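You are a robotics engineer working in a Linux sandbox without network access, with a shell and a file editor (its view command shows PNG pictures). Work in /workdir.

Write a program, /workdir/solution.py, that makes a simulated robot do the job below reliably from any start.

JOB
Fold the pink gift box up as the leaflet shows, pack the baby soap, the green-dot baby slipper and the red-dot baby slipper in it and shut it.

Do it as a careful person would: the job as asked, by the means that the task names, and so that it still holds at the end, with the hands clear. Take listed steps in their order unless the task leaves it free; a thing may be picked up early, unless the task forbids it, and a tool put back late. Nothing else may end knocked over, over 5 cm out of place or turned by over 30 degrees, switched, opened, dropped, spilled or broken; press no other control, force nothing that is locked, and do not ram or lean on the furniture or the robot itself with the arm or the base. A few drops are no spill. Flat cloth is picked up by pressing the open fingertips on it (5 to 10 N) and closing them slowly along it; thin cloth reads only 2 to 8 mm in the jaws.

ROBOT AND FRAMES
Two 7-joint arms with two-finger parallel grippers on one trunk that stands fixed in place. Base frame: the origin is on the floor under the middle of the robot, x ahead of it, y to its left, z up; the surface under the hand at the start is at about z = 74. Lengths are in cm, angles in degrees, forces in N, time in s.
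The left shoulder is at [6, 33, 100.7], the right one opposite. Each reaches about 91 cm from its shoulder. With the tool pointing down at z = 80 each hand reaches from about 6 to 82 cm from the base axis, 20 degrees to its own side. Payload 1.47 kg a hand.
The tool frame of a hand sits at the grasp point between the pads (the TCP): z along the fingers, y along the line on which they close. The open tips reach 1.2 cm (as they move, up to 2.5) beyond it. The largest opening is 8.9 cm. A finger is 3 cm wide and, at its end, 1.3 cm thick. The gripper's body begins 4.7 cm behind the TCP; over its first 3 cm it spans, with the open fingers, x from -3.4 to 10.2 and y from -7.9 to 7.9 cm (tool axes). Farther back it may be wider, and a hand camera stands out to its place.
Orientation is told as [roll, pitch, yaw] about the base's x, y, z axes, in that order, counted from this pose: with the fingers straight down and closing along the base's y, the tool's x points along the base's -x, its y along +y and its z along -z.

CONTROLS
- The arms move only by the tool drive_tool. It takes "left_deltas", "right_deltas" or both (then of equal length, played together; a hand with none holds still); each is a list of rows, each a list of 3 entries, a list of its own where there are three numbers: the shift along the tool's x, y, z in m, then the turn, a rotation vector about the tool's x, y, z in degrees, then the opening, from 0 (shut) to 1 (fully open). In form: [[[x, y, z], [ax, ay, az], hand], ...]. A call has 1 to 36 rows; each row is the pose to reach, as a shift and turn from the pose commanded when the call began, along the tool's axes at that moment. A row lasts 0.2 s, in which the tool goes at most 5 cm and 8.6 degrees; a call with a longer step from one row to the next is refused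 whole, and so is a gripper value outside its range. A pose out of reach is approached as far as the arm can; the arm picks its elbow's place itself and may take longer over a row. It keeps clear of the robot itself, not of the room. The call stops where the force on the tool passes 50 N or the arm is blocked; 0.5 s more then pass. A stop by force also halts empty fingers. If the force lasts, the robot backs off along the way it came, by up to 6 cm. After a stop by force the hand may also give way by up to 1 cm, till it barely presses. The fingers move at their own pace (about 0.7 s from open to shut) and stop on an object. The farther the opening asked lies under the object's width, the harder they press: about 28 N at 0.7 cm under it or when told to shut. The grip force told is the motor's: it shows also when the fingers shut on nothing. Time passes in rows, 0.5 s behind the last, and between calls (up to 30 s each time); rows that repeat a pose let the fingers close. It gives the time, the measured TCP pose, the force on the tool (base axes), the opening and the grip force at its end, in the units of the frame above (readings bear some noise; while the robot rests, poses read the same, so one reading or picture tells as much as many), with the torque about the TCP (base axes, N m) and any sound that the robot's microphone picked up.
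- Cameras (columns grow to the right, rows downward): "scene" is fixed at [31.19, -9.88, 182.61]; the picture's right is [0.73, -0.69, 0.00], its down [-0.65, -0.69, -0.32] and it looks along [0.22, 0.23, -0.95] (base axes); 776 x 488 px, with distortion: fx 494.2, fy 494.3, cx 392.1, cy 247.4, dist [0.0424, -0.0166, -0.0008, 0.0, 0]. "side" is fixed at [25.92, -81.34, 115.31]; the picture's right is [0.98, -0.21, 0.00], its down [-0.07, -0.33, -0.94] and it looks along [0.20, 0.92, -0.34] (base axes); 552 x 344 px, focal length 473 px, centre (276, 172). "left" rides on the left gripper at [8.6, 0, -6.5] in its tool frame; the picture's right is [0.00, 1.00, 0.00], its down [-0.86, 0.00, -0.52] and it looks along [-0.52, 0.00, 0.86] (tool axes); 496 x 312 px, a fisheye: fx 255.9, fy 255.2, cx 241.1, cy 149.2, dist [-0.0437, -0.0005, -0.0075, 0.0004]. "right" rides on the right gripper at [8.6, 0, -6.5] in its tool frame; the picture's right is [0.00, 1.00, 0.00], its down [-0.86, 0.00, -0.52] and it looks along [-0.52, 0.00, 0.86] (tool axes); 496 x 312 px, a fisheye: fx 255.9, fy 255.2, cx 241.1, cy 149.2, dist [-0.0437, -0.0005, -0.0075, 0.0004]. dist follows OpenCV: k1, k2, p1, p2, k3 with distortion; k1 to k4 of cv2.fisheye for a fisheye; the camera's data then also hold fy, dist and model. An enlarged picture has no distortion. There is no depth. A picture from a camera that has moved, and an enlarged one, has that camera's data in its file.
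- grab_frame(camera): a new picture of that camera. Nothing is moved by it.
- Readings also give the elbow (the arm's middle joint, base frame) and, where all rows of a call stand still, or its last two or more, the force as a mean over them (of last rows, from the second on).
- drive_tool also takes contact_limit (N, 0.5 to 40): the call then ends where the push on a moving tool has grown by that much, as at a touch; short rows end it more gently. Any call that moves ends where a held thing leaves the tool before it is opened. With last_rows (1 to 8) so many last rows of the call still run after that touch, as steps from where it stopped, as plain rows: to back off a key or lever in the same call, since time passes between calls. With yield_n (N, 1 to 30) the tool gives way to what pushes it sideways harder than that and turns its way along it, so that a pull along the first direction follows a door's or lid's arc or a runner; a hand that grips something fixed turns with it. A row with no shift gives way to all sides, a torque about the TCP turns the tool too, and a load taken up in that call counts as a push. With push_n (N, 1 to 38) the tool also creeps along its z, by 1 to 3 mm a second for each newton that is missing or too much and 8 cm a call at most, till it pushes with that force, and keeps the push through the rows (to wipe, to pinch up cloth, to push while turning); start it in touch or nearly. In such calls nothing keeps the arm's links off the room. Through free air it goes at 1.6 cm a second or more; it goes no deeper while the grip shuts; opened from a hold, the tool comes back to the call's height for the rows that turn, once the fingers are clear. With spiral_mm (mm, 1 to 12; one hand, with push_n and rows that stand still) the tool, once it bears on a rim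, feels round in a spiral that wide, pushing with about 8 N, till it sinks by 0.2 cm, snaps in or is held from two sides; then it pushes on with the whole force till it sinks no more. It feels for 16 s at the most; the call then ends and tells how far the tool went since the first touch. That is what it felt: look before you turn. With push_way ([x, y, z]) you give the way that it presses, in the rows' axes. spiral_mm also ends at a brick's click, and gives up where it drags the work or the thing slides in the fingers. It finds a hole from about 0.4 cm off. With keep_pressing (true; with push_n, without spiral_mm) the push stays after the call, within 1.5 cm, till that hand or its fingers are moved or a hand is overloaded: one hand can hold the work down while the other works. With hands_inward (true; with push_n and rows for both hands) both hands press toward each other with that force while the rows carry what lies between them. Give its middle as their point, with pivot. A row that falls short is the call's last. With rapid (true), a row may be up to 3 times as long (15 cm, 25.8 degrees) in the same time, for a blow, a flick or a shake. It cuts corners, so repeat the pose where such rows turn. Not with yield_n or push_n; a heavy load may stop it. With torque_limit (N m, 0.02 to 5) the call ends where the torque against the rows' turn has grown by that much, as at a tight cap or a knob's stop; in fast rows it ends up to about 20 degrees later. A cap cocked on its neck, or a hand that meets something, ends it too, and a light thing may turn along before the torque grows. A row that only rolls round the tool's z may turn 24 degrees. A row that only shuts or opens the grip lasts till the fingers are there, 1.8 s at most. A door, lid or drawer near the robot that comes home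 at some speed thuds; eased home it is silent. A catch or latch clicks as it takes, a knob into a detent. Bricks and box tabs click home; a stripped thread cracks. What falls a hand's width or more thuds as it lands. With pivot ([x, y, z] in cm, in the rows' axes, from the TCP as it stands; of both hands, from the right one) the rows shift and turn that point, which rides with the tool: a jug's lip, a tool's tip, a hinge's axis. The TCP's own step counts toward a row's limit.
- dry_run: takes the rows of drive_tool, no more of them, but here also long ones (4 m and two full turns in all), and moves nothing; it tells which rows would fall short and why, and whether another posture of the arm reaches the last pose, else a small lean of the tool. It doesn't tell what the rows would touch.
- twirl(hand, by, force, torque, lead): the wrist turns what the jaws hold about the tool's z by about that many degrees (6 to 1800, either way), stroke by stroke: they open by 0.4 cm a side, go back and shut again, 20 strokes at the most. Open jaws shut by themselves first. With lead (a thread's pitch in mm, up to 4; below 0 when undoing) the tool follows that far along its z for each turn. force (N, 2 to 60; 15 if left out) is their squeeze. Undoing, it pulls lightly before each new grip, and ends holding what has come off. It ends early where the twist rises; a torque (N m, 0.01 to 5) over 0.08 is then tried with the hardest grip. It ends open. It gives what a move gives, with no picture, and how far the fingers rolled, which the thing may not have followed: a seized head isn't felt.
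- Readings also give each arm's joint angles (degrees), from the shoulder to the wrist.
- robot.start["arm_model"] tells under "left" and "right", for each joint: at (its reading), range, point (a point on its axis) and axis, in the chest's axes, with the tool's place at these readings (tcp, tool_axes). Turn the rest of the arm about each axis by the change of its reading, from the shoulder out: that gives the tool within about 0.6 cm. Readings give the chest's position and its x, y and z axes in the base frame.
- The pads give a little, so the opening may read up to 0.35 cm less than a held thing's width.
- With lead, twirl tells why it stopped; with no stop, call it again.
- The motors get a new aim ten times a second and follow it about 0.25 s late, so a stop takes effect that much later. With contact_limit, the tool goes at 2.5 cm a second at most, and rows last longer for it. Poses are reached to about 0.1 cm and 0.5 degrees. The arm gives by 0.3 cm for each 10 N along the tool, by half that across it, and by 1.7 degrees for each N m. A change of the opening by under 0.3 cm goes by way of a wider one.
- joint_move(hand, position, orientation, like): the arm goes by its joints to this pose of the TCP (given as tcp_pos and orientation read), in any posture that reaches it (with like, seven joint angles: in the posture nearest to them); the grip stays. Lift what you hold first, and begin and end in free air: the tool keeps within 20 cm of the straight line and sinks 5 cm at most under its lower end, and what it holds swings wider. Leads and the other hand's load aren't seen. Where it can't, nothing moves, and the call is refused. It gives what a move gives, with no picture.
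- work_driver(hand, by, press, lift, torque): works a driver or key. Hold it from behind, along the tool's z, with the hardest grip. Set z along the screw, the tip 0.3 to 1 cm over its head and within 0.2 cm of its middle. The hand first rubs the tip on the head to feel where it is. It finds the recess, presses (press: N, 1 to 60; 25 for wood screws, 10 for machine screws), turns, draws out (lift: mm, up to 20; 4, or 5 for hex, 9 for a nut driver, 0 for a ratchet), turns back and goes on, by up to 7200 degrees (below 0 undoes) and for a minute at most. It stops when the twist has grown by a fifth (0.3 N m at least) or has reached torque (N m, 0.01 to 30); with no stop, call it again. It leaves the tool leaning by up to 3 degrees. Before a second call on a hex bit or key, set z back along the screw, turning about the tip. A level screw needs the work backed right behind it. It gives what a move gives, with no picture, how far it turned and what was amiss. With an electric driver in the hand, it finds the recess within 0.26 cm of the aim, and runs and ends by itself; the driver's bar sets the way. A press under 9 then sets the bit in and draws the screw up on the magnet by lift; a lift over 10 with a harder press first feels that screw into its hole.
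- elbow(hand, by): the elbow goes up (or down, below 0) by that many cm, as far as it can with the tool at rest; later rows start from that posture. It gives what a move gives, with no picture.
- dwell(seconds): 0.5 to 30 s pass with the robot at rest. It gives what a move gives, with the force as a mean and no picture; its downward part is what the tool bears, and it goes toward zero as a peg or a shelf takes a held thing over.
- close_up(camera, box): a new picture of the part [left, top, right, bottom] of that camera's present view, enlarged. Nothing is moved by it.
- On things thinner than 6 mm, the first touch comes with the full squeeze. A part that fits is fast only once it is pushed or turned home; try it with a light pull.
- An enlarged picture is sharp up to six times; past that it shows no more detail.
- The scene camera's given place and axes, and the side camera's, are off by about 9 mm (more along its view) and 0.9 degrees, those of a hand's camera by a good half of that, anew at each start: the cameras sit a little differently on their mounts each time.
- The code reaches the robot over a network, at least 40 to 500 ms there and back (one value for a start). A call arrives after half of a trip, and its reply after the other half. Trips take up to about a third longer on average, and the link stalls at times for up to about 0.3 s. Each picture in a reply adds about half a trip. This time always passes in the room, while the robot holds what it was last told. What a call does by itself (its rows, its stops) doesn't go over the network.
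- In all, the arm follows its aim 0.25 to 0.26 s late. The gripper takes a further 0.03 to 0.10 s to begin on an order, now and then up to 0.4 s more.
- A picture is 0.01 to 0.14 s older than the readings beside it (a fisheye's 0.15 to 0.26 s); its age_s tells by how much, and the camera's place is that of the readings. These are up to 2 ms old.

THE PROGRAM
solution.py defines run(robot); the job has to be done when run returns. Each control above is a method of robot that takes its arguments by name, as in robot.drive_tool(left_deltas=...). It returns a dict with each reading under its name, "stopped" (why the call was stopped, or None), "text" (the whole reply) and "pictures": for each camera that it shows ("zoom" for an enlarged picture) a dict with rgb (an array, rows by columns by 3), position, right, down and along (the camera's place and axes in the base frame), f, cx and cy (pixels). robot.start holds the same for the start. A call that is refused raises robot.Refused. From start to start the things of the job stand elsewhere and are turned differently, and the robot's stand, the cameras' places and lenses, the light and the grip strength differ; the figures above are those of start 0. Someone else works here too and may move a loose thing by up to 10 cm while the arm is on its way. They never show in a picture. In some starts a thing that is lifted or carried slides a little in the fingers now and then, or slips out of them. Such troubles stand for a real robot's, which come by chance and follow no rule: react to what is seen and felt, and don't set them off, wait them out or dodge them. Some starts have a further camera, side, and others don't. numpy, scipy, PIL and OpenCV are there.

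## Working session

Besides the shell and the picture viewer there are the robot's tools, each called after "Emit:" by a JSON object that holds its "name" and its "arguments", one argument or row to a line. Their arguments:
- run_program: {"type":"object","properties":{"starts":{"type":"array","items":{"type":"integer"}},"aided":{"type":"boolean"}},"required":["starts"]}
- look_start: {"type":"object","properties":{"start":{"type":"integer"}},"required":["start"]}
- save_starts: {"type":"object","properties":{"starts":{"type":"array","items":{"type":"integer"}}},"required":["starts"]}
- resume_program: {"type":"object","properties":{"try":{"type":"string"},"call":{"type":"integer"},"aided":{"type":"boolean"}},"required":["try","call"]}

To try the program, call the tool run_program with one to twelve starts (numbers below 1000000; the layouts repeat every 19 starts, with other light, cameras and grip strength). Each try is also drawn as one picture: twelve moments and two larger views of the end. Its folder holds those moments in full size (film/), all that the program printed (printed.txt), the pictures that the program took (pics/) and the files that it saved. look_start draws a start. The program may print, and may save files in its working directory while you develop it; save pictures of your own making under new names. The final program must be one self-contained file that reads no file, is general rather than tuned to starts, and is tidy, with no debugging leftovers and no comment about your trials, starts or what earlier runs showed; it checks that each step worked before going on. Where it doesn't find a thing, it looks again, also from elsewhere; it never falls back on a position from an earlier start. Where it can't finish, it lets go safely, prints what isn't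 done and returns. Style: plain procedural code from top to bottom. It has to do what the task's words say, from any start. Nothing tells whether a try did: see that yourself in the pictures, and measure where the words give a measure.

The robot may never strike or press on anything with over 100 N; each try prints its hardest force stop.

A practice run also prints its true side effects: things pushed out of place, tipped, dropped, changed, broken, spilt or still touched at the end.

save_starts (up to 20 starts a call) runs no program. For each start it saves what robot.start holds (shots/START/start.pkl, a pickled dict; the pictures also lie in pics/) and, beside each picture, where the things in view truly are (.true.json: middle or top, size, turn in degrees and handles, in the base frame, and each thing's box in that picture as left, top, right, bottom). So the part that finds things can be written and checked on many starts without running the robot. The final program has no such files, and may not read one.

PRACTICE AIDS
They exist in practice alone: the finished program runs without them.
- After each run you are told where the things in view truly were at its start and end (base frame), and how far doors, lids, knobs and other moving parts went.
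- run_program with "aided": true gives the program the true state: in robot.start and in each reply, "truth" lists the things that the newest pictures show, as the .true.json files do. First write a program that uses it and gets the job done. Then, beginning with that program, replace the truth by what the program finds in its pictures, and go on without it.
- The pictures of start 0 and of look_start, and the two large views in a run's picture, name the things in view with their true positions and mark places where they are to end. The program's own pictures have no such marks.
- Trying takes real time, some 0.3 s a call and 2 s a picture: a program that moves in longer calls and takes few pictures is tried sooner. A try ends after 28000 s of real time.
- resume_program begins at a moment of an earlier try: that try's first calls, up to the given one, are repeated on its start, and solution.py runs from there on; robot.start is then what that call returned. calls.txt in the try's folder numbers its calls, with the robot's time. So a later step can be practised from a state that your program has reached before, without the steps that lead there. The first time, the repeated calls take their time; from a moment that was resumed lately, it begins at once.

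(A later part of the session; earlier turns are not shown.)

Emit:
{"name": "run_program", "arguments": {
  "starts": [137,141,144,153,155,157,159,162,164,165,168,170],
  "aided": true
}}

```text
start 137: the program ran to its end; ended at 1098 s after 516 calls; force stops 0; side effects: none; picture: runs/082_start137/film.png
truly, at the start (base frame, cm): pink gift box middle [54.5, -11.0, 74.1], turned -59.0 degrees; baby soap middle [50.9, 18.3, 75.2], turned 37.0 degrees; pink gift box inside top [54.9, -10.8, 74.3], turned -59.0 degrees; green-dot baby slipper middle [61.6, 36.7, 75.6], turned -42.0 degrees; red-dot baby slipper middle [39.6, -32.1, 75.6], turned -1.0 degrees; pink gift box front wall middle [46.7, -15.7, 74.1], turned to 0.0 degrees (shut 90.0, open 0.0); pink gift box left front ear middle [40.0, -4.3, 74.1], turned to -0.0 degrees (shut 90.0, open 0.0); pink gift box right front ear middle [53.5, -27.0, 74.1], turned to -0.0 degrees (shut 90.0, open 0.0); pink gift box left inner wall middle [44.0, 6.7, 74.1], turned to 0.0 degrees (shut 90.0, open 0.0); pink gift box left outer wall middle [47.4, 0.9, 74.1], turned to 0.0 degrees (shut 90.0, open 0.0); pink gift box right outer wall middle [61.7, -22.9, 74.1], turned to 0.0 degrees (shut 90.0, open 0.0); pink gift box left wall top middle [45.7, 3.8, 74.1], turned to 0.0 degrees (shut 90.0, open 0.0); pink gift box right wall top middle [63.4, -25.9, 74.1], turned to 0.0 degrees (shut 90.0, open 0.0); pink gift box back wall middle [62.5, -6.3, 74.1], turned to -0.0 degrees (shut 90.0, open 0.0); pink gift box left back ear middle [55.5, 5.0, 74.1], turned to 0.0 degrees (shut 90.0, open 0.0); pink gift box right inner wall middle [65.1, -28.7, 74.1], turned to 0.0 degrees (shut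 90.0, open 0.0)
truly, at the end (base frame, cm): pink gift box middle [48.4, 0.8, 74.1], turned -87.0 degrees; baby soap middle [48.3, 1.0, 75.5], turned -177.0 degrees; pink gift box inside top [48.8, 0.8, 74.3], turned -87.0 degrees; green-dot baby slipper middle [48.4, 6.5, 75.9], turned 94.0 degrees; red-dot baby slipper middle [49.1, -5.2, 75.9], turned 92.0 degrees; pink gift box left wall top middle [47.8, 11.3, 80.3], turned to 83.6 degrees (shut 90.0, open 0.0); pink gift box right wall top middle [49.0, -9.7, 80.3], turned to 88.6 degrees (shut 90.0, open 0.0); pink gift box left outer wall middle [47.8, 11.6, 77.2], turned to 89.6 degrees (shut 90.0, open 0.0); pink gift box left front ear middle [44.4, 11.1, 77.1], turned to 89.5 degrees (shut 90.0, open 0.0); pink gift box left lid wing middle [47.9, 10.5, 77.8], turned to 89.0 degrees (shut 90.0, open 0.0); pink gift box left inner wall middle [47.9, 10.9, 77.3], turned to 95.7 degrees (shut 90.0, open 0.0); pink gift box left back ear middle [51.2, 11.5, 77.0], turned to 89.6 degrees (shut 90.0, open 0.0); pink gift box right front ear middle [45.6, -9.9, 77.1], turned to 89.5 degrees (shut 90.0, open 0.0); pink gift box right outer wall middle [49.0, -10.0, 77.2], turned to 89.5 degrees (shut 90.0, open 0.0); pink gift box right lid wing middle [49.0, -8.9, 77.8], turned to 89.0 degrees (shut 90.0, open 0.0); pink gift box right inner wall middle [49.0, -9.3, 77.3], turned to 90.7 degrees (shut 90.0, open 0.0)
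truly, parts that move: pink gift box front wall turns from 90 (shut) to 0 (open) degrees: 0 at the start, -3.7 to 143.4 on the way, 89.1 at the end; pink gift box left front ear turns from 90 (shut) to 0 (open) degrees: -0 at the start, -15.8 to 141.8 on the way, 89.5 at the end; pink gift box right front ear turns from 90 (shut) to 0 (open) degrees: -0 at the start, -15.8 to 145 on the way, 89.5 at the end; pink gift box left inner wall turns from 90 (shut) to 0 (open) degrees: 0 at the start, 0 to 109.6 on the way, 95.7 at the end; pink gift box left outer wall turns from 90 (shut) to 0 (open) degrees: 0 at the start, -0.2 to 90.4 on the way, 89.6 at the end; pink gift box right outer wall turns from 90 (shut) to 0 (open) degrees: 0 at the start, -1.1 to 90.4 on the way, 89.5 at the end; pink gift box left wall top turns from 90 (shut) to 0 (open) degrees: 0 at the start, -0.2 to 95.4 on the way, 83.6 at the end; pink gift box right wall top turns from 90 (shut) to 0 (open) degrees: 0 at the start, -1.3 to 90.3 on the way, 88.6 at the end
Trying again, as the right hand was stopped: stopped in row 7 (right hand): the held thing left the tool; the commanded pose is now the measured one.
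Trying again, as the right hand was stopped: stopped in row 2 (right hand): the held thing left the tool; the commanded pose is now the measured one.
Trying again, as the left hand was stopped: stopped in row 2 (left hand): the held thing left the tool; the commanded pose is now the measured one.
Trying again, as the green-dot baby slipper is not under the hand.
The box is folded, packed and shut.

start 141: the program ran to its end; ended at 934 s after 400 calls; force stops 0; side effects: none; picture: runs/082_start141/film.png
truly, at the start (base frame, cm): pink gift box middle [48.5, -4.7, 74.1], turned -174.0 degrees; baby soap middle [49.2, 13.7, 75.2], turned -133.0 degrees; pink gift box inside top [48.5, -5.1, 74.3], turned -174.0 degrees; green-dot baby slipper middle [49.1, 33.4, 75.6], turned -64.0 degrees; red-dot baby slipper middle [31.7, -34.3, 75.6], turned -93.0 degrees; pink gift box lid middle [50.3, -22.8, 74.1], turned to -0.0 degrees (shut 90.0, open 0.0); pink gift box back wall middle [49.4, -13.8, 74.1], turned to -0.0 degrees (shut 90.0, open 0.0); pink gift box left lid wing middle [62.2, -21.7, 74.1], turned to 0.0 degrees (shut 90.0, open 0.0); pink gift box tuck flap middle [51.2, -31.5, 74.1], turned to -0.0 degrees (shut 90.0, open 0.0); pink gift box right lid wing middle [38.5, -24.2, 74.1], turned to 0.0 degrees (shut 90.0, open 0.0); pink gift box left back ear middle [62.6, -12.3, 74.1], turned to 0.0 degrees (shut 90.0, open 0.0); pink gift box right back ear middle [36.2, -15.1, 74.1], turned to 0.0 degrees (shut 90.0, open 0.0); pink gift box left outer wall middle [62.3, -3.2, 74.1], turned to 0.0 degrees (shut 90.0, open 0.0); pink gift box right outer wall middle [34.6, -6.1, 74.1], turned to 0.0 degrees (shut 90.0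, open 0.0); pink gift box front wall middle [47.5, 4.5, 74.1], turned to 0.0 degrees (shut 90.0, open 0.0); pink gift box left wall top middle [65.6, -2.9, 74.1], turned to 0.0 degrees (shut 90.0, open 0.0)
truly, at the end (base frame, cm): pink gift box middle [47.8, 1.0, 74.1], turned -88.0 degrees; baby soap middle [48.3, 0.9, 75.5], turned -178.0 degrees; pink gift box inside top [48.2, 1.1, 74.3], turned -88.0 degrees; green-dot baby slipper middle [47.9, 6.8, 75.9], turned 92.0 degrees; red-dot baby slipper middle [48.4, -4.5, 75.9], turned 94.0 degrees; pink gift box left wall top middle [47.4, 11.6, 80.3], turned to 88.0 degrees (shut 90.0, open 0.0); pink gift box right wall top middle [48.2, -9.5, 80.3], turned to 89.4 degrees (shut 90.0, open 0.0); pink gift box left outer wall middle [47.4, 11.9, 77.2], turned to 89.6 degrees (shut 90.0, open 0.0); pink gift box left front ear middle [44.0, 11.4, 77.1], turned to 89.5 degrees (shut 90.0, open 0.0); pink gift box left lid wing middle [47.5, 10.8, 77.8], turned to 89.0 degrees (shut 90.0, open 0.0); pink gift box left inner wall middle [47.4, 11.2, 77.3], turned to 91.3 degrees (shut 90.0, open 0.0); pink gift box right front ear middle [44.8, -9.6, 77.1], turned to 89.5 degrees (shut 90.0, open 0.0); pink gift box left back ear middle [50.8, 11.7, 77.0], turned to 89.6 degrees (shut 90.0, open 0.0); pink gift box right outer wall middle [48.3, -9.8, 77.2], turned to 89.5 degrees (shut 90.0, open 0.0); pink gift box right lid wing middle [48.2, -8.7, 77.8], turned to 89.0 degrees (shut 90.0, open 0.0); pink gift box right inner wall middle [48.2, -9.1, 77.3], turned to 89.9 degrees (shut 90.0, open 0.0)
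truly, parts that move: pink gift box lid turns from 90 (shut) to 0 (open) degrees: -0 at the start, -0 to 91 on the way, 90.9 at the end; pink gift box back wall turns from 90 (shut) to 0 (open) degrees: -0 at the start, -0 to 147.2 on the way, 91.3 at the end; pink gift box left lid wing turns from 90 (shut) to 0 (open) degrees: 0 at the start, -0.9 to 147.9 on the way, 89 at the end; pink gift box tuck flap turns from 90 (shut) to 0 (open) degrees: -0 at the start, -0 to 114.1 on the way, 88.6 at the end; pink gift box right lid wing turns from 90 (shut) to 0 (open) degrees: 0 at the start, -0.1 to 141.1 on the way, 89 at the end; pink gift box left back ear turns from 90 (shut) to 0 (open) degrees: 0 at the start, -26.4 to 139 on the way, 89.6 at the end; pink gift box right back ear turns from 90 (shut) to 0 (open) degrees: 0 at the start, -26.4 to 143.6 on the way, 89.5 at the end; pink gift box left outer wall turns from 90 (shut) to 0 (open) degrees: 0 at the start, -0.2 to 90.4 on the way, 89.6 at the end
The box is folded, packed and shut.

start 144: the program ran to its end; ended at 1049 s after 503 calls; force stops 0; side effects: none; picture: runs/082_start144/film.png
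truly, at the start (base frame, cm): pink gift box middle [43.2, 9.0, 74.1], turned -98.0 degrees; baby soap middle [54.8, 37.0, 75.2], turned 115.0 degrees; pink gift box inside top [43.6, 9.0, 74.3], turned -98.0 degrees; green-dot baby slipper middle [35.1, 43.3, 75.6], turned 17.0 degrees; red-dot baby slipper middle [40.5, -25.1, 75.6], turned -81.0 degrees; pink gift box right back ear middle [50.3, -5.3, 74.1], turned to 0.0 degrees (shut 90.0, open 0.0); pink gift box right lid wing middle [59.7, -5.4, 74.1], turned to 0.0 degrees (shut 90.0, open 0.0); pink gift box back wall middle [52.3, 7.8, 74.1], turned to -0.0 degrees (shut 90.0, open 0.0); pink gift box lid middle [61.3, 6.5, 74.1], turned to -0.0 degrees (shut 90.0, open 0.0); pink gift box right outer wall middle [41.2, -4.7, 74.1], turned to 0.0 degrees (shut 90.0, open 0.0); pink gift box right wall top middle [40.8, -8.1, 74.1], turned to 0.0 degrees (shut 90.0, open 0.0); pink gift box left inner wall middle [46.1, 29.5, 74.1], turned to 0.0 degrees (shut 90.0, open 0.0); pink gift box tuck flap middle [69.8, 5.3, 74.1], turned to -0.0 degrees (shut 90.0, open 0.0); pink gift box right inner wall middle [40.3, -11.4, 74.1], turned to 0.0 degrees (shut 90.0, open 0.0); pink gift box left wall top middle [45.6, 26.2, 74.1], turned to 0.0 degrees (shut 90.0, open 0.0); pink gift box left lid wing middle [63.0, 18.3, 74.1], turned to 0.0 degrees (shut 90.0, open 0.0)
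truly, at the end (base frame, cm): pink gift box middle [48.6, 10.7, 74.1], turned -90.0 degrees; baby soap middle [48.5, 10.5, 75.5], turned 0.0 degrees; pink gift box inside top [49.0, 10.7, 74.3], turned -90.0 degrees; green-dot baby slipper middle [48.8, 16.1, 75.9], turned -91.0 degrees; red-dot baby slipper middle [48.9, 5.2, 75.9], turned 89.0 degrees; pink gift box left wall top middle [48.5, 21.2, 80.3], turned to 90.4 degrees (shut 90.0, open 0.0); pink gift box right wall top middle [48.6, 0.2, 80.2], turned to 93.8 degrees (shut 90.0, open 0.0); pink gift box left outer wall middle [48.5, 21.5, 77.2], turned to 89.5 degrees (shut 90.0, open 0.0); pink gift box left front ear middle [45.0, 21.2, 77.1], turned to 89.5 degrees (shut 90.0, open 0.0); pink gift box left lid wing middle [48.5, 20.4, 77.8], turned to 89.0 degrees (shut 90.0, open 0.0); pink gift box left inner wall middle [48.5, 20.8, 77.2], turned to 88.9 degrees (shut 90.0, open 0.0); pink gift box right outer wall middle [48.6, -0.2, 77.2], turned to 89.6 degrees (shut 90.0, open 0.0); pink gift box right front ear middle [45.2, 0.1, 77.1], turned to 89.5 degrees (shut 90.0, open 0.0); pink gift box right lid wing middle [48.6, 0.9, 77.8], turned to 89.0 degrees (shut 90.0, open 0.0); pink gift box left back ear middle [51.8, 21.2, 77.0], turned to 89.6 degrees (shut 90.0, open 0.0); pink gift box right inner wall middle [48.6, 0.5, 77.2], turned to 85.5 degrees (shut 90.0, open 0.0)
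truly, parts that move: pink gift box right back ear turns from 90 (shut) to 0 (open) degrees: 0 at the start, -25.7 to 141.4 on the way, 89.6 at the end; pink gift box right lid wing turns from 90 (shut) to 0 (open) degrees: 0 at the start, 0 to 141 on the way, 89 at the end; pink gift box back wall turns from 90 (shut) to 0 (open) degrees: -0 at the start, -0 to 147 on the way, 91.3 at the end; pink gift box lid turns from 90 (shut) to 0 (open) degrees: -0 at the start, -1.3 to 91 on the way, 90.9 at the end; pink gift box right outer wall turns from 90 (shut) to 0 (open) degrees: 0 at the start, -1.9 to 90.4 on the way, 89.6 at the end; pink gift box right wall top turns from 90 (shut) to 0 (open) degrees: 0 at the start, -1 to 93.8 on the way, 93.8 at the end; pink gift box left inner wall turns from 90 (shut) to 0 (open) degrees: 0 at the start, 0 to 109.3 on the way, 88.9 at the end; pink gift box tuck flap turns from 90 (shut) to 0 (open) degrees: -0 at the start, -0 to 116.6 on the way, 88.7 at the end
Trying again, as the baby soap is not under the hand.
Trying again, as the right hand was stopped: stopped in row 1 (right hand): the force on the tool changed by as much as was asked; the commanded pose now lies on the row's line, as far along as the tool got.
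Trying again, as the right hand was stopped: stopped in row 1 (right hand): the force on the tool changed by as much as was asked; the commanded pose now lies on the row's line, as far along as the tool got.
Trying again, as the right hand was stopped: stopped in row 1 (right hand): the force on the tool changed by as much as was asked; the commanded pose now lies on the row's line, as far along as the tool got.
The box is folded, packed and shut.

start 153: the program ran to its end; ended at 850 s after 367 calls; force stops 0; side effects: none; picture: runs/082_start153/film.png
truly, at the start (base frame, cm): pink gift box middle [45.7, -9.4, 74.1], turned 5.0 degrees; baby soap middle [52.4, 27.1, 75.2], turned 67.0 degrees; pink gift box inside top [45.7, -9.0, 74.3], turned 5.0 degrees; green-dot baby slipper middle [26.1, 21.5, 75.6], turned 121.0 degrees; red-dot baby slipper middle [37.4, -32.0, 75.6], turned 85.0 degrees; pink gift box front wall middle [46.5, -18.5, 74.1], turned to 0.0 degrees (shut 90.0, open 0.0); pink gift box left front ear middle [33.3, -19.5, 74.1], turned to -0.0 degrees (shut 90.0, open 0.0); pink gift box left outer wall middle [31.9, -10.5, 74.1], turned to 0.0 degrees (shut 90.0, open 0.0); pink gift box left wall top middle [28.5, -10.8, 74.1], turned to 0.0 degrees (shut 90.0, open 0.0); pink gift box right front ear middle [59.6, -17.3, 74.1], turned to -0.0 degrees (shut 90.0, open 0.0); pink gift box tuck flap middle [43.5, 17.5, 74.1], turned to -0.0 degrees (shut 90.0, open 0.0); pink gift box back wall middle [44.9, -0.2, 74.1], turned to -0.0 degrees (shut 90.0, open 0.0); pink gift box left inner wall middle [25.2, -11.1, 74.1], turned to 0.0 degrees (shut 90.0, open 0.0); pink gift box right outer wall middle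 [59.6, -8.2, 74.1], turned to 0.0 degrees (shut 90.0, open 0.0); pink gift box left back ear middle [31.8, -1.4, 74.1], turned to 0.0 degrees (shut 90.0, open 0.0); pink gift box lid middle [44.2, 8.8, 74.1], turned to -0.0 degrees (shut 90.0, open 0.0)
truly, at the end (base frame, cm): pink gift box middle [45.9, -0.2, 74.1], turned -87.0 degrees; baby soap middle [54.0, 32.6, 75.2], turned 150.0 degrees; pink gift box inside top [46.3, -0.2, 74.3], turned -87.0 degrees; green-dot baby slipper middle [26.1, 21.5, 75.6], turned 121.0 degrees; red-dot baby slipper middle [37.4, -32.0, 75.6], turned 85.0 degrees; pink gift box right lid wing middle [52.8, -11.9, 86.4], turned to 0.8 degrees (shut 90.0, open 0.0); pink gift box left lid wing middle [51.6, 12.0, 86.3], turned to -0.1 degrees (shut 90.0, open 0.0); pink gift box left inner wall middle [45.3, 11.6, 80.6], turned to 70.9 degrees (shut 90.0, open 0.0); pink gift box lid middle [52.2, 0.1, 86.2], turned to 4.8 degrees (shut 90.0, open 0.0); pink gift box tuck flap middle [52.0, 0.1, 94.9], turned to 0.0 degrees (shut 90.0, open 0.0); pink gift box left wall top middle [45.1, 14.4, 79.3], turned to 38.4 degrees (shut 90.0, open 0.0); pink gift box right wall top middle [46.4, -10.7, 80.3], turned to 79.1 degrees (shut 90.0, open 0.0); pink gift box left front ear middle [41.8, 10.3, 77.2], turned to 84.7 degrees (shut 90.0, open 0.0); pink gift box right back ear middle [50.0, -10.5, 77.2], turned to 89.5 degrees (shut 90.0, open 0.0); pink gift box left back ear middle [48.9, 10.7, 77.2], turned to 84.4 degrees (shut 90.0, open 0.0); pink gift box left outer wall middle [45.2, 12.5, 76.5], turned to 51.3 degrees (shut 90.0, open 0.0)
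truly, parts that move: pink gift box front wall turns from 90 (shut) to 0 (open) degrees: 0 at the start, -2.7 to 143.2 on the way, 87.1 at the end; pink gift box left front ear turns from 90 (shut) to 0 (open) degrees: -0 at the start, -14.7 to 146.2 on the way, 84.7 at the end; pink gift box left outer wall turns from 90 (shut) to 0 (open) degrees: 0 at the start, -7.3 to 90.4 on the way, 51.3 at the end; pink gift box left wall top turns from 90 (shut) to 0 (open) degrees: 0 at the start, -15.1 to 70.6 on the way, 38.4 at the end; pink gift box right front ear turns from 90 (shut) to 0 (open) degrees: -0 at the start, -14.7 to 139.5 on the way, 89.5 at the end; pink gift box tuck flap turns from 90 (shut) to 0 (open) degrees: -0 at the start, -0.1 to -0 on the way, 0 at the end; pink gift box back wall turns from 90 (shut) to 0 (open) degrees: -0 at the start, -0 to 147 on the way, 85.2 at the end; pink gift box left inner wall turns from 90 (shut) to 0 (open) degrees: 0 at the start, -30.6 to 121.1 on the way, 70.9 at the end
Stopped, as the tabs of an inner wall did not click into their slots. Not done: fold the box; pack the baby soap; pack the green-dot baby slipper; pack the red-dot baby slipper; shut the box.

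start 155: the program ran to its end; ended at 1025 s after 458 calls; force stops 0; side effects: none; picture: runs/082_start155/film.png
truly, at the start (base frame, cm): pink gift box middle [51.9, -2.0, 74.1], turned 124.0 degrees; baby soap middle [72.6, 30.2, 75.2], turned 13.0 degrees; pink gift box inside top [51.6, -2.2, 74.3], turned 124.0 degrees; green-dot baby slipper middle [55.2, 37.7, 75.6], turned 163.0 degrees; red-dot baby slipper middle [52.5, -24.6, 75.6], turned 83.0 degrees; pink gift box left lid wing middle [43.5, -22.2, 74.1], turned to 0.0 degrees (shut 90.0, open 0.0); pink gift box lid middle [36.8, -12.3, 74.1], turned to -0.0 degrees (shut 90.0, open 0.0); pink gift box back wall middle [44.3, -7.2, 74.1], turned to -0.0 degrees (shut 90.0, open 0.0); pink gift box right front ear middle [51.9, 14.1, 74.1], turned to -0.0 degrees (shut 90.0, open 0.0); pink gift box left back ear middle [51.9, -18.0, 74.1], turned to 0.0 degrees (shut 90.0, open 0.0); pink gift box tuck flap middle [29.7, -17.2, 74.1], turned to -0.0 degrees (shut 90.0, open 0.0); pink gift box left outer wall middle [59.7, -13.5, 74.1], turned to 0.0 degrees (shut 90.0, open 0.0); pink gift box right inner wall middle [40.3, 15.0, 74.1], turned to 0.0 degrees (shut 90.0, open 0.0); pink gift box left wall top middle [61.7, -16.3, 74.1], turned to 0.0 degrees (shut 90.0, open 0.0); small left-foot black cat slipper middle [48.8, -36.1, 77.0], turned 94.0 degrees; pink gift box right wall top middle [42.1, 12.3, 74.1], turned to 0.0 degrees (shut 90.0, open 0.0)
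truly, at the end (base frame, cm): pink gift box middle [47.8, 11.4, 74.1], turned -90.0 degrees; baby soap middle [48.6, 11.8, 75.5], turned 180.0 degrees; pink gift box inside top [48.2, 11.4, 74.3], turned -90.0 degrees; green-dot baby slipper middle [48.2, 17.1, 75.9], turned 91.0 degrees; red-dot baby slipper middle [48.2, 6.2, 75.9], turned -90.0 degrees; pink gift box left wall top middle [47.9, 21.9, 80.3], turned to 87.7 degrees (shut 90.0, open 0.0); pink gift box right wall top middle [47.8, 0.9, 80.2], turned to 94.9 degrees (shut 90.0, open 0.0); pink gift box left outer wall middle [47.9, 22.3, 77.2], turned to 89.6 degrees (shut 90.0, open 0.0); pink gift box left lid wing middle [47.9, 21.2, 77.8], turned to 89.0 degrees (shut 90.0, open 0.0); pink gift box left front ear middle [44.4, 21.9, 77.1], turned to 89.5 degrees (shut 90.0, open 0.0); pink gift box left inner wall middle [47.9, 21.6, 77.3], turned to 91.6 degrees (shut 90.0, open 0.0); pink gift box left back ear middle [51.2, 21.9, 77.0], turned to 89.6 degrees (shut 90.0, open 0.0); pink gift box right outer wall middle [47.8, 0.6, 77.2], turned to 89.6 degrees (shut 90.0, open 0.0); pink gift box right front ear middle [44.4, 0.9, 77.1], turned to 89.5 degrees (shut 90.0, open 0.0); pink gift box right lid wing middle [47.8, 1.6, 77.8], turned to 87.9 degrees (shut 90.0, open 0.0); pink gift box right inner wall middle [47.8, 1.2, 77.2], turned to 85.5 degrees (shut 90.0, open 0.0)
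truly, parts that move: pink gift box left lid wing turns from 90 (shut) to 0 (open) degrees: 0 at the start, -0.3 to 147.1 on the way, 89 at the end; pink gift box lid turns from 90 (shut) to 0 (open) degrees: -0 at the start, -1.6 to 91 on the way, 90.9 at the end; pink gift box back wall turns from 90 (shut) to 0 (open) degrees: -0 at the start, -0 to 147.4 on the way, 91.3 at the end; pink gift box right front ear turns from 90 (shut) to 0 (open) degrees: -0 at the start, -13.3 to 144.4 on the way, 89.5 at the end; pink gift box left back ear turns from 90 (shut) to 0 (open) degrees: 0 at the start, -26.9 to 138.8 on the way, 89.6 at the end; pink gift box tuck flap turns from 90 (shut) to 0 (open) degrees: -0 at the start, -0 to 128.6 on the way, 88.7 at the end; pink gift box left outer wall turns from 90 (shut) to 0 (open) degrees: 0 at the start, -0.1 to 90.4 on the way, 89.6 at the end; pink gift box right inner wall turns from 90 (shut) to 0 (open) degrees: 0 at the start, -1.5 to 110.4 on the way, 85.5 at the end
Trying again, as the red-dot baby slipper is not under the hand.
The box is folded, packed and shut.

start 157: the program ran to its end; ended at 861 s after 414 calls; force stops 0; side effects: none; picture: runs/082_start157/film.png
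truly, at the start (base frame, cm): pink gift box middle [49.3, 4.4, 74.1], turned -98.0 degrees; baby soap middle [59.6, 35.3, 75.2], turned -116.0 degrees; pink gift box inside top [49.7, 4.4, 74.3], turned -98.0 degrees; green-dot baby slipper middle [40.1, 33.1, 75.6], turned -158.0 degrees; red-dot baby slipper middle [38.0, -26.4, 75.6], turned 93.0 degrees; pink gift box left inner wall middle [52.3, 24.8, 74.1], turned to 0.0 degrees (shut 90.0, open 0.0); pink gift box left wall top middle [51.9, 21.5, 74.1], turned to 0.0 degrees (shut 90.0, open 0.0); pink gift box left front ear middle [42.3, 18.8, 74.1], turned to -0.0 degrees (shut 90.0, open 0.0); pink gift box left outer wall middle [51.4, 18.2, 74.1], turned to 0.0 degrees (shut 90.0, open 0.0); pink gift box left back ear middle [60.2, 16.2, 74.1], turned to 0.0 degrees (shut 90.0, open 0.0); pink gift box right front ear middle [38.5, -7.4, 74.1], turned to -0.0 degrees (shut 90.0, open 0.0); pink gift box right outer wall middle [47.3, -9.3, 74.1], turned to 0.0 degrees (shut 90.0, open 0.0); pink gift box right wall top middle [46.8, -12.7, 74.1], turned to 0.0 degrees (shut 90.0, open 0.0); pink gift box right inner wall middle [46.4, -16.0, 74.1], turned to 0.0 degrees (shut 90.0, open 0.0); pink gift box front wall middle [40.3, 5.7, 74.1], turned to 0.0 degrees (shut 90.0, open 0.0); pink gift box right back ear middle [56.4, -10.0, 74.1], turned to 0.0 degrees (shut 90.0, open 0.0)
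truly, at the end (base frame, cm): pink gift box middle [48.4, 5.6, 74.1], turned -88.0 degrees; baby soap middle [48.8, 5.8, 75.5], turned -178.0 degrees; pink gift box inside top [48.8, 5.6, 74.3], turned -88.0 degrees; green-dot baby slipper middle [48.4, 11.3, 75.9], turned -87.0 degrees; red-dot baby slipper middle [48.9, 0.2, 75.9], turned -88.0 degrees; pink gift box left wall top middle [48.0, 16.1, 80.3], turned to 88.7 degrees (shut 90.0, open 0.0); pink gift box right wall top middle [48.8, -4.9, 80.2], turned to 94.9 degrees (shut 90.0, open 0.0); pink gift box left outer wall middle [48.0, 16.5, 77.2], turned to 89.5 degrees (shut 90.0, open 0.0); pink gift box left front ear middle [44.6, 16.0, 77.1], turned to 89.5 degrees (shut 90.0, open 0.0); pink gift box left lid wing middle [48.0, 15.4, 77.8], turned to 89.0 degrees (shut 90.0, open 0.0); pink gift box left inner wall middle [48.0, 15.8, 77.3], turned to 90.7 degrees (shut 90.0, open 0.0); pink gift box right front ear middle [45.4, -5.0, 77.1], turned to 89.5 degrees (shut 90.0, open 0.0); pink gift box right outer wall middle [48.8, -5.2, 77.2], turned to 89.6 degrees (shut 90.0, open 0.0); pink gift box left back ear middle [51.4, 16.3, 77.0], turned to 89.6 degrees (shut 90.0, open 0.0); pink gift box right lid wing middle [48.8, -4.1, 77.8], turned to 88.0 degrees (shut 90.0, open 0.0); pink gift box right inner wall middle [48.8, -4.6, 77.2], turned to 85.4 degrees (shut 90.0, open 0.0)
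truly, parts that move: pink gift box left inner wall turns from 90 (shut) to 0 (open) degrees: 0 at the start, 0 to 108.9 on the way, 90.7 at the end; pink gift box left wall top turns from 90 (shut) to 0 (open) degrees: 0 at the start, -0.2 to 98.6 on the way, 88.7 at the end; pink gift box left front ear turns from 90 (shut) to 0 (open) degrees: -0 at the start, -22.6 to 142 on the way, 89.5 at the end; pink gift box left outer wall turns from 90 (shut) to 0 (open) degrees: 0 at the start, -0.1 to 90.4 on the way, 89.5 at the end; pink gift box left back ear turns from 90 (shut) to 0 (open) degrees: 0 at the start, -24.1 to 141.2 on the way, 89.6 at the end; pink gift box right front ear turns from 90 (shut) to 0 (open) degrees: -0 at the start, -22.6 to 142.5 on the way, 89.5 at the end; pink gift box right outer wall turns from 90 (shut) to 0 (open) degrees: 0 at the start, 0 to 90.4 on the way, 89.6 at the end; pink gift box right wall top turns from 90 (shut) to 0 (open) degrees: 0 at the start, -0.2 to 94.9 on the way, 94.9 at the end
The box is folded, packed and shut.

start 159: the program ran to its end; ended at 639 s after 301 calls; force stops 0; side effects: none; picture: runs/082_start159/film.png
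truly, at the start (base frame, cm): pink gift box middle [40.3, -2.9, 74.1], turned -80.0 degrees; baby soap middle [54.3, 24.0, 75.2], turned -176.0 degrees; pink gift box inside top [40.7, -2.9, 74.3], turned -80.0 degrees; green-dot baby slipper middle [43.7, 37.6, 75.6], turned 172.0 degrees; red-dot baby slipper middle [26.2, -25.0, 75.6], turned 19.0 degrees; pink gift box right outer wall middle [42.7, -16.6, 74.1], turned to 0.0 degrees (shut 90.0, open 0.0); pink gift box right wall top middle [43.3, -20.0, 74.1], turned to 0.0 degrees (shut 90.0, open 0.0); pink gift box right back ear middle [51.5, -14.4, 74.1], turned to 0.0 degrees (shut 90.0, open 0.0); pink gift box left back ear middle [46.9, 11.7, 74.1], turned to 0.0 degrees (shut 90.0, open 0.0); pink gift box left inner wall middle [36.7, 17.4, 74.1], turned to 0.0 degrees (shut 90.0, open 0.0); pink gift box right inner wall middle [43.9, -23.2, 74.1], turned to 0.0 degrees (shut 90.0, open 0.0); pink gift box left lid wing middle [56.3, 12.0, 74.1], turned to 0.0 degrees (shut 90.0, open 0.0); pink gift box right front ear middle [33.7, -17.6, 74.1], turned to -0.0 degrees (shut 90.0, open 0.0); pink gift box left wall top middle [37.3, 14.1, 74.1], turned to 0.0 degrees (shut 90.0, open 0.0); pink gift box back wall middle [49.4, -1.3, 74.1], turned to -0.0 degrees (shut 90.0, open 0.0); pink gift box left outer wall middle [37.8, 10.7, 74.1], turned to 0.0 degrees (shut 90.0, open 0.0)
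truly, at the end (base frame, cm): pink gift box middle [45.6, 5.6, 74.1], turned -93.0 degrees; baby soap middle [61.4, 34.5, 75.2], turned 150.0 degrees; pink gift box inside top [46.0, 5.6, 74.3], turned -93.0 degrees; green-dot baby slipper middle [43.7, 38.9, 75.6], turned -91.0 degrees; red-dot baby slipper middle [26.2, -25.0, 75.6], turned 19.0 degrees; pink gift box left lid wing middle [52.9, 17.2, 86.3], turned to 0.6 degrees (shut 90.0, open 0.0); pink gift box right lid wing middle [51.6, -6.7, 86.3], turned to 0.3 degrees (shut 90.0, open 0.0); pink gift box right inner wall middle [45.0, -6.1, 80.6], turned to 70.8 degrees (shut 90.0, open 0.0); pink gift box lid middle [52.3, 5.3, 86.2], turned to 6.8 degrees (shut 90.0, open 0.0); pink gift box tuck flap middle [52.1, 5.3, 94.9], turned to -0.0 degrees (shut 90.0, open 0.0); pink gift box right wall top middle [44.9, -9.0, 79.3], turned to 39.0 degrees (shut 90.0, open 0.0); pink gift box right front ear middle [41.1, -5.1, 77.4], turned to 81.0 degrees (shut 90.0, open 0.0); pink gift box right back ear middle [48.8, -5.4, 77.3], turned to 82.6 degrees (shut 90.0, open 0.0); pink gift box left back ear middle [50.0, 16.3, 77.3], turned to 81.6 degrees (shut 90.0, open 0.0); pink gift box right outer wall middle [45.0, -7.1, 76.6], turned to 51.7 degrees (shut 90.0, open 0.0); pink gift box left inner wall middle [46.6, 23.0, 81.4], turned to 1.1 degrees (shut 90.0, open 0.0)
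truly, parts that move: pink gift box right outer wall turns from 90 (shut) to 0 (open) degrees: 0 at the start, 0 to 90.4 on the way, 51.7 at the end; pink gift box right wall top turns from 90 (shut) to 0 (open) degrees: 0 at the start, -0.1 to 69.5 on the way, 39 at the end; pink gift box right back ear turns from 90 (shut) to 0 (open) degrees: 0 at the start, -25.2 to 138.5 on the way, 82.6 at the end; pink gift box left back ear turns from 90 (shut) to 0 (open) degrees: 0 at the start, -25.2 to 142.1 on the way, 81.6 at the end; pink gift box left inner wall turns from 90 (shut) to 0 (open) degrees: 0 at the start, -1.6 to 9.3 on the way, 1.1 at the end; pink gift box right inner wall turns from 90 (shut) to 0 (open) degrees: 0 at the start, 0 to 119.9 on the way, 70.8 at the end; pink gift box left lid wing turns from 90 (shut) to 0 (open) degrees: 0 at the start, -0.5 to 0.6 on the way, 0.6 at the end; pink gift box right front ear turns from 90 (shut) to 0 (open) degrees: -0 at the start, -13.8 to 141.5 on the way, 81 at the end
Trying again, as the left hand was stopped: stopped in row 3 (left hand): the held thing left the tool; the commanded pose is now the measured one.
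Stopped, as the tabs of an inner wall did not click into their slots. Not done: fold the box; pack the baby soap; pack the green-dot baby slipper; pack the red-dot baby slipper; shut the box.

start 162: the program ran to its end; ended at 821 s after 398 calls; force stops 0; side effects: none; picture: runs/082_start162/film.png
truly, at the start (base frame, cm): pink gift box middle [45.3, 6.1, 74.1], turned -95.0 degrees; baby soap middle [54.7, 40.9, 75.2], turned -145.0 degrees; pink gift box inside top [45.7, 6.1, 74.3], turned -95.0 degrees; green-dot baby slipper middle [39.3, 36.2, 75.6], turned -107.0 degrees; red-dot baby slipper middle [48.8, -22.9, 75.6], turned -85.0 degrees; pink gift box left inner wall middle [47.1, 26.7, 74.1], turned to 0.0 degrees (shut 90.0, open 0.0); pink gift box left wall top middle [46.8, 23.3, 74.1], turned to 0.0 degrees (shut 90.0, open 0.0); pink gift box right outer wall middle [44.1, -7.7, 74.1], turned to 0.0 degrees (shut 90.0, open 0.0); pink gift box right wall top middle [43.7, -11.1, 74.1], turned to 0.0 degrees (shut 90.0, open 0.0); pink gift box right back ear middle [53.1, -7.9, 74.1], turned to 0.0 degrees (shut 90.0, open 0.0); pink gift box left outer wall middle [46.5, 20.0, 74.1], turned to 0.0 degrees (shut 90.0, open 0.0); pink gift box right inner wall middle [43.5, -14.4, 74.1], turned to 0.0 degrees (shut 90.0, open 0.0); pink gift box left front ear middle [37.4, 20.1, 74.1], turned to -0.0 degrees (shut 90.0, open 0.0); pink gift box right front ear middle [35.1, -6.2, 74.1], turned to -0.0 degrees (shut 90.0, open 0.0); pink gift box back wall middle [54.5, 5.3, 74.1], turned to -0.0 degrees (shut 90.0, open 0.0); pink gift box left back ear middle [55.5, 18.5, 74.1], turned to 0.0 degrees (shut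 90.0, open 0.0)
truly, at the end (base frame, cm): pink gift box middle [49.1, 10.9, 74.1], turned -90.0 degrees; baby soap middle [49.4, 11.0, 75.5], turned 0.0 degrees; pink gift box inside top [49.5, 10.9, 74.3], turned -90.0 degrees; green-dot baby slipper middle [49.4, 16.8, 75.9], turned 91.0 degrees; red-dot baby slipper middle [49.4, 5.5, 75.9], turned 88.0 degrees; pink gift box left wall top middle [49.0, 21.4, 80.3], turned to 86.9 degrees (shut 90.0, open 0.0); pink gift box right wall top middle [49.1, 0.3, 80.3], turned to 83.7 degrees (shut 90.0, open 0.0); pink gift box left outer wall middle [49.0, 21.7, 77.2], turned to 89.6 degrees (shut 90.0, open 0.0); pink gift box left front ear middle [45.6, 21.4, 77.1], turned to 89.5 degrees (shut 90.0, open 0.0); pink gift box left lid wing middle [49.0, 20.6, 77.8], turned to 89.0 degrees (shut 90.0, open 0.0); pink gift box left inner wall middle [49.0, 21.0, 77.3], turned to 92.4 degrees (shut 90.0, open 0.0); pink gift box right outer wall middle [49.1, 0.0, 77.2], turned to 89.6 degrees (shut 90.0, open 0.0); pink gift box right front ear middle [45.7, 0.3, 77.1], turned to 89.5 degrees (shut 90.0, open 0.0); pink gift box left back ear middle [52.4, 21.4, 77.0], turned to 89.6 degrees (shut 90.0, open 0.0); pink gift box right lid wing middle [49.1, 1.1, 77.8], turned to 89.0 degrees (shut 90.0, open 0.0); pink gift box right inner wall middle [49.1, 0.7, 77.3], turned to 95.5 degrees (shut 90.0, open 0.0)
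truly, parts that move: pink gift box left inner wall turns from 90 (shut) to 0 (open) degrees: 0 at the start, 0 to 109.5 on the way, 92.4 at the end; pink gift box left wall top turns from 90 (shut) to 0 (open) degrees: 0 at the start, -0.2 to 93.4 on the way, 86.9 at the end; pink gift box right outer wall turns from 90 (shut) to 0 (open) degrees: 0 at the start, 0 to 90.4 on the way, 89.6 at the end; pink gift box right wall top turns from 90 (shut) to 0 (open) degrees: 0 at the start, -0.2 to 83.7 on the way, 83.7 at the end; pink gift box right back ear turns from 90 (shut) to 0 (open) degrees: 0 at the start, -26.2 to 141.3 on the way, 89.6 at the end; pink gift box left outer wall turns from 90 (shut) to 0 (open) degrees: 0 at the start, -0.4 to 90.4 on the way, 89.6 at the end; pink gift box right inner wall turns from 90 (shut) to 0 (open) degrees: 0 at the start, 0 to 110.2 on the way, 95.5 at the end; pink gift box left front ear turns from 90 (shut) to 0 (open) degrees: -0 at the start, -16.2 to 143.8 on the way, 89.5 at the end
The box is folded, packed and shut.

start 164: the program ran to its end; ended at 822 s after 386 calls; force stops 0; side effects: none; picture: runs/082_start164/film.png
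truly, at the start (base frame, cm): pink gift box middle [37.9, -3.2, 74.1], turned -63.0 degrees; baby soap middle [33.5, 28.5, 75.2], turned -159.0 degrees; pink gift box inside top [38.2, -3.1, 74.3], turned -63.0 degrees; green-dot baby slipper middle [47.7, 29.6, 75.6], turned -46.0 degrees; red-dot baby slipper middle [35.4, -33.5, 75.6], turned -86.0 degrees; pink gift box left lid wing middle [48.8, 15.8, 74.1], turned to 0.0 degrees (shut 90.0, open 0.0); pink gift box right outer wall middle [44.2, -15.6, 74.1], turned to 0.0 degrees (shut 90.0, open 0.0); pink gift box right wall top middle [45.8, -18.6, 74.1], turned to 0.0 degrees (shut 90.0, open 0.0); pink gift box right inner wall middle [47.3, -21.6, 74.1], turned to 0.0 degrees (shut 90.0, open 0.0); pink gift box right front ear middle [35.8, -19.1, 74.1], turned to -0.0 degrees (shut 90.0, open 0.0); pink gift box left back ear middle [39.9, 12.7, 74.1], turned to 0.0 degrees (shut 90.0, open 0.0); pink gift box right back ear middle [52.0, -10.9, 74.1], turned to 0.0 degrees (shut 90.0, open 0.0); pink gift box lid middle [54.1, 5.1, 74.1], turned to -0.0 degrees (shut 90.0, open 0.0); pink gift box front wall middle [29.7, -7.4, 74.1], turned to 0.0 degrees (shut 90.0, open 0.0); pink gift box tuck flap middle [61.8, 9.0, 74.1], turned to -0.0 degrees (shut 90.0, open 0.0); pink gift box left inner wall middle [28.5, 15.1, 74.1], turned to 0.0 degrees (shut 90.0, open 0.0)
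truly, at the end (base frame, cm): pink gift box middle [48.1, 0.8, 74.1], turned -88.0 degrees; baby soap middle [48.0, 0.7, 75.5], turned 2.0 degrees; pink gift box inside top [48.5, 0.9, 74.3], turned -88.0 degrees; green-dot baby slipper middle [48.2, 6.7, 75.9], turned 92.0 degrees; red-dot baby slipper middle [48.6, -4.5, 75.9], turned 93.0 degrees; pink gift box left wall top middle [47.7, 11.4, 80.3], turned to 88.6 degrees (shut 90.0, open 0.0); pink gift box right wall top middle [48.5, -9.7, 80.3], turned to 80.1 degrees (shut 90.0, open 0.0); pink gift box left outer wall middle [47.7, 11.7, 77.2], turned to 89.5 degrees (shut 90.0, open 0.0); pink gift box left front ear middle [44.2, 11.2, 77.1], turned to 89.5 degrees (shut 90.0, open 0.0); pink gift box left lid wing middle [47.7, 10.6, 77.8], turned to 89.0 degrees (shut 90.0, open 0.0); pink gift box left inner wall middle [47.7, 11.0, 77.3], turned to 90.7 degrees (shut 90.0, open 0.0); pink gift box right front ear middle [45.0, -9.8, 77.1], turned to 89.5 degrees (shut 90.0, open 0.0); pink gift box right outer wall middle [48.5, -10.0, 77.2], turned to 89.6 degrees (shut 90.0, open 0.0); pink gift box left back ear middle [51.0, 11.5, 77.0], turned to 89.6 degrees (shut 90.0, open 0.0); pink gift box right lid wing middle [48.4, -8.9, 77.8], turned to 89.0 degrees (shut 90.0, open 0.0); pink gift box right inner wall middle [48.5, -9.3, 77.4], turned to 99.2 degrees (shut 90.0, open 0.0)
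truly, parts that move: pink gift box left lid wing turns from 90 (shut) to 0 (open) degrees: 0 at the start, -1.1 to 138.9 on the way, 89 at the end; pink gift box right outer wall turns from 90 (shut) to 0 (open) degrees: 0 at the start, -0.3 to 90.4 on the way, 89.6 at the end; pink gift box right wall top turns from 90 (shut) to 0 (open) degrees: 0 at the start, -0.9 to 80.4 on the way, 80.1 at the end; pink gift box right inner wall turns from 90 (shut) to 0 (open) degrees: 0 at the start, -1 to 111.3 on the way, 99.2 at the end; pink gift box right front ear turns from 90 (shut) to 0 (open) degrees: -0 at the start, -11.4 to 145.3 on the way, 89.5 at the end; pink gift box left back ear turns from 90 (shut) to 0 (open) degrees: 0 at the start, -24.1 to 135.1 on the way, 89.6 at the end; pink gift box right back ear turns from 90 (shut) to 0 (open) degrees: 0 at the start, -24.1 to 144.4 on the way, 89.5 at the end; pink gift box lid turns from 90 (shut) to 0 (open) degrees: -0 at the start, -0 to 91 on the way, 91 at the end
The box is folded, packed and shut.

start 165: the program ran to its end; ended at 918 s after 391 calls; force stops 0; side effects: none; picture: runs/082_start165/film.png
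truly, at the start (base frame, cm): pink gift box middle [40.6, -0.2, 74.1], turned -99.0 degrees; baby soap middle [59.0, 17.7, 75.2], turned 39.0 degrees; pink gift box inside top [41.0, -0.3, 74.3], turned -99.0 degrees; green-dot baby slipper middle [30.0, 30.3, 75.6], turned 163.0 degrees; red-dot baby slipper middle [44.6, -30.7, 75.6], turned 127.0 degrees; pink gift box right back ear middle [47.5, -14.7, 74.1], turned to 0.0 degrees (shut 90.0, open 0.0); pink gift box right lid wing middle [56.9, -14.8, 74.1], turned to 0.0 degrees (shut 90.0, open 0.0); pink gift box right outer wall middle [38.5, -13.9, 74.1], turned to 0.0 degrees (shut 90.0, open 0.0); pink gift box right wall top middle [37.9, -17.3, 74.1], turned to 0.0 degrees (shut 90.0, open 0.0); pink gift box right inner wall middle [37.4, -20.6, 74.1], turned to 0.0 degrees (shut 90.0, open 0.0); pink gift box back wall middle [49.7, -1.6, 74.1], turned to -0.0 degrees (shut 90.0, open 0.0); pink gift box lid middle [58.6, -3.0, 74.1], turned to -0.0 degrees (shut 90.0, open 0.0); pink gift box right front ear middle [29.6, -11.9, 74.1], turned to -0.0 degrees (shut 90.0, open 0.0); pink gift box tuck flap middle [67.2, -4.3, 74.1], turned to -0.0 degrees (shut 90.0, open 0.0); pink gift box left wall top middle [43.2, 16.9, 74.1], turned to 0.0 degrees (shut 90.0, open 0.0); pink gift box left inner wall middle [43.7, 20.2, 74.1], turned to 0.0 degrees (shut 90.0, open 0.0)
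truly, at the end (base frame, cm): pink gift box middle [47.7, 1.3, 74.1], turned -86.0 degrees; baby soap middle [47.7, 1.3, 75.5], turned 4.0 degrees; pink gift box inside top [48.1, 1.3, 74.3], turned -86.0 degrees; green-dot baby slipper middle [47.7, 7.0, 75.9], turned -86.0 degrees; red-dot baby slipper middle [48.4, -4.0, 75.9], turned -86.0 degrees; pink gift box left wall top middle [47.0, 11.8, 80.2], turned to 92.6 degrees (shut 90.0, open 0.0); pink gift box right wall top middle [48.5, -9.2, 80.3], turned to 84.9 degrees (shut 90.0, open 0.0); pink gift box left outer wall middle [47.0, 12.1, 77.2], turned to 89.6 degrees (shut 90.0, open 0.0); pink gift box left front ear middle [43.5, 11.6, 77.1], turned to 89.5 degrees (shut 90.0, open 0.0); pink gift box left lid wing middle [47.0, 11.0, 77.8], turned to 89.0 degrees (shut 90.0, open 0.0); pink gift box left inner wall middle [47.0, 11.4, 77.2], turned to 86.7 degrees (shut 90.0, open 0.0); pink gift box left back ear middle [50.3, 12.0, 77.0], turned to 89.6 degrees (shut 90.0, open 0.0); pink gift box right front ear middle [45.0, -9.4, 77.1], turned to 89.5 degrees (shut 90.0, open 0.0); pink gift box right outer wall middle [48.5, -9.5, 77.2], turned to 89.6 degrees (shut 90.0, open 0.0); pink gift box right lid wing middle [48.4, -8.4, 77.8], turned to 89.0 degrees (shut 90.0, open 0.0); pink gift box right inner wall middle [48.4, -8.8, 77.3], turned to 94.4 degrees (shut 90.0, open 0.0)
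truly, parts that move: pink gift box right back ear turns from 90 (shut) to 0 (open) degrees: 0 at the start, -26 to 142.3 on the way, 89.5 at the end; pink gift box right lid wing turns from 90 (shut) to 0 (open) degrees: 0 at the start, 0 to 141.5 on the way, 89 at the end; pink gift box right outer wall turns from 90 (shut) to 0 (open) degrees: 0 at the start, 0 to 90.4 on the way, 89.6 at the end; pink gift box right wall top turns from 90 (shut) to 0 (open) degrees: 0 at the start, -0.1 to 85.3 on the way, 84.9 at the end; pink gift box right inner wall turns from 90 (shut) to 0 (open) degrees: 0 at the start, 0 to 107.4 on the way, 94.4 at the end; pink gift box back wall turns from 90 (shut) to 0 (open) degrees: -0 at the start, -0 to 147.1 on the way, 91.3 at the end; pink gift box lid turns from 90 (shut) to 0 (open) degrees: -0 at the start, -0.2 to 91 on the way, 90.9 at the end; pink gift box right front ear turns from 90 (shut) to 0 (open) degrees: -0 at the start, -18.1 to 140.7 on the way, 89.5 at the end
The box is folded, packed and shut.

start 168: the program ran to its end; ended at 822 s after 392 calls; force stops 0; side effects: none; picture: runs/082_start168/film.png
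truly, at the start (base frame, cm): pink gift box middle [46.3, -2.4, 74.1], turned -111.0 degrees; baby soap middle [49.5, 42.2, 75.2], turned 5.0 degrees; pink gift box inside top [46.7, -2.5, 74.3], turned -111.0 degrees; green-dot baby slipper middle [32.9, 21.3, 75.6], turned -153.0 degrees; red-dot baby slipper middle [47.5, -30.9, 75.6], turned -62.0 degrees; pink gift box left front ear middle [42.7, 13.3, 74.1], turned to -0.0 degrees (shut 90.0, open 0.0); pink gift box left wall top middle [52.6, 13.7, 74.1], turned to 0.0 degrees (shut 90.0, open 0.0); pink gift box left inner wall middle [53.8, 16.8, 74.1], turned to 0.0 degrees (shut 90.0, open 0.0); pink gift box left outer wall middle [51.4, 10.6, 74.1], turned to 0.0 degrees (shut 90.0, open 0.0); pink gift box right front ear middle [33.0, -11.4, 74.1], turned to -0.0 degrees (shut 90.0, open 0.0); pink gift box right outer wall middle [41.2, -15.3, 74.1], turned to 0.0 degrees (shut 90.0, open 0.0); pink gift box right wall top middle [40.0, -18.4, 74.1], turned to 0.0 degrees (shut 90.0, open 0.0); pink gift box front wall middle [37.8, 1.0, 74.1], turned to 0.0 degrees (shut 90.0, open 0.0); pink gift box right inner wall middle [38.8, -21.5, 74.1], turned to 0.0 degrees (shut 90.0, open 0.0); pink gift box right back ear middle [49.9, -18.0, 74.1], turned to 0.0 degrees (shut 90.0, open 0.0); pink gift box left back ear middle [59.6, 6.6, 74.1], turned to 0.0 degrees (shut 90.0, open 0.0)
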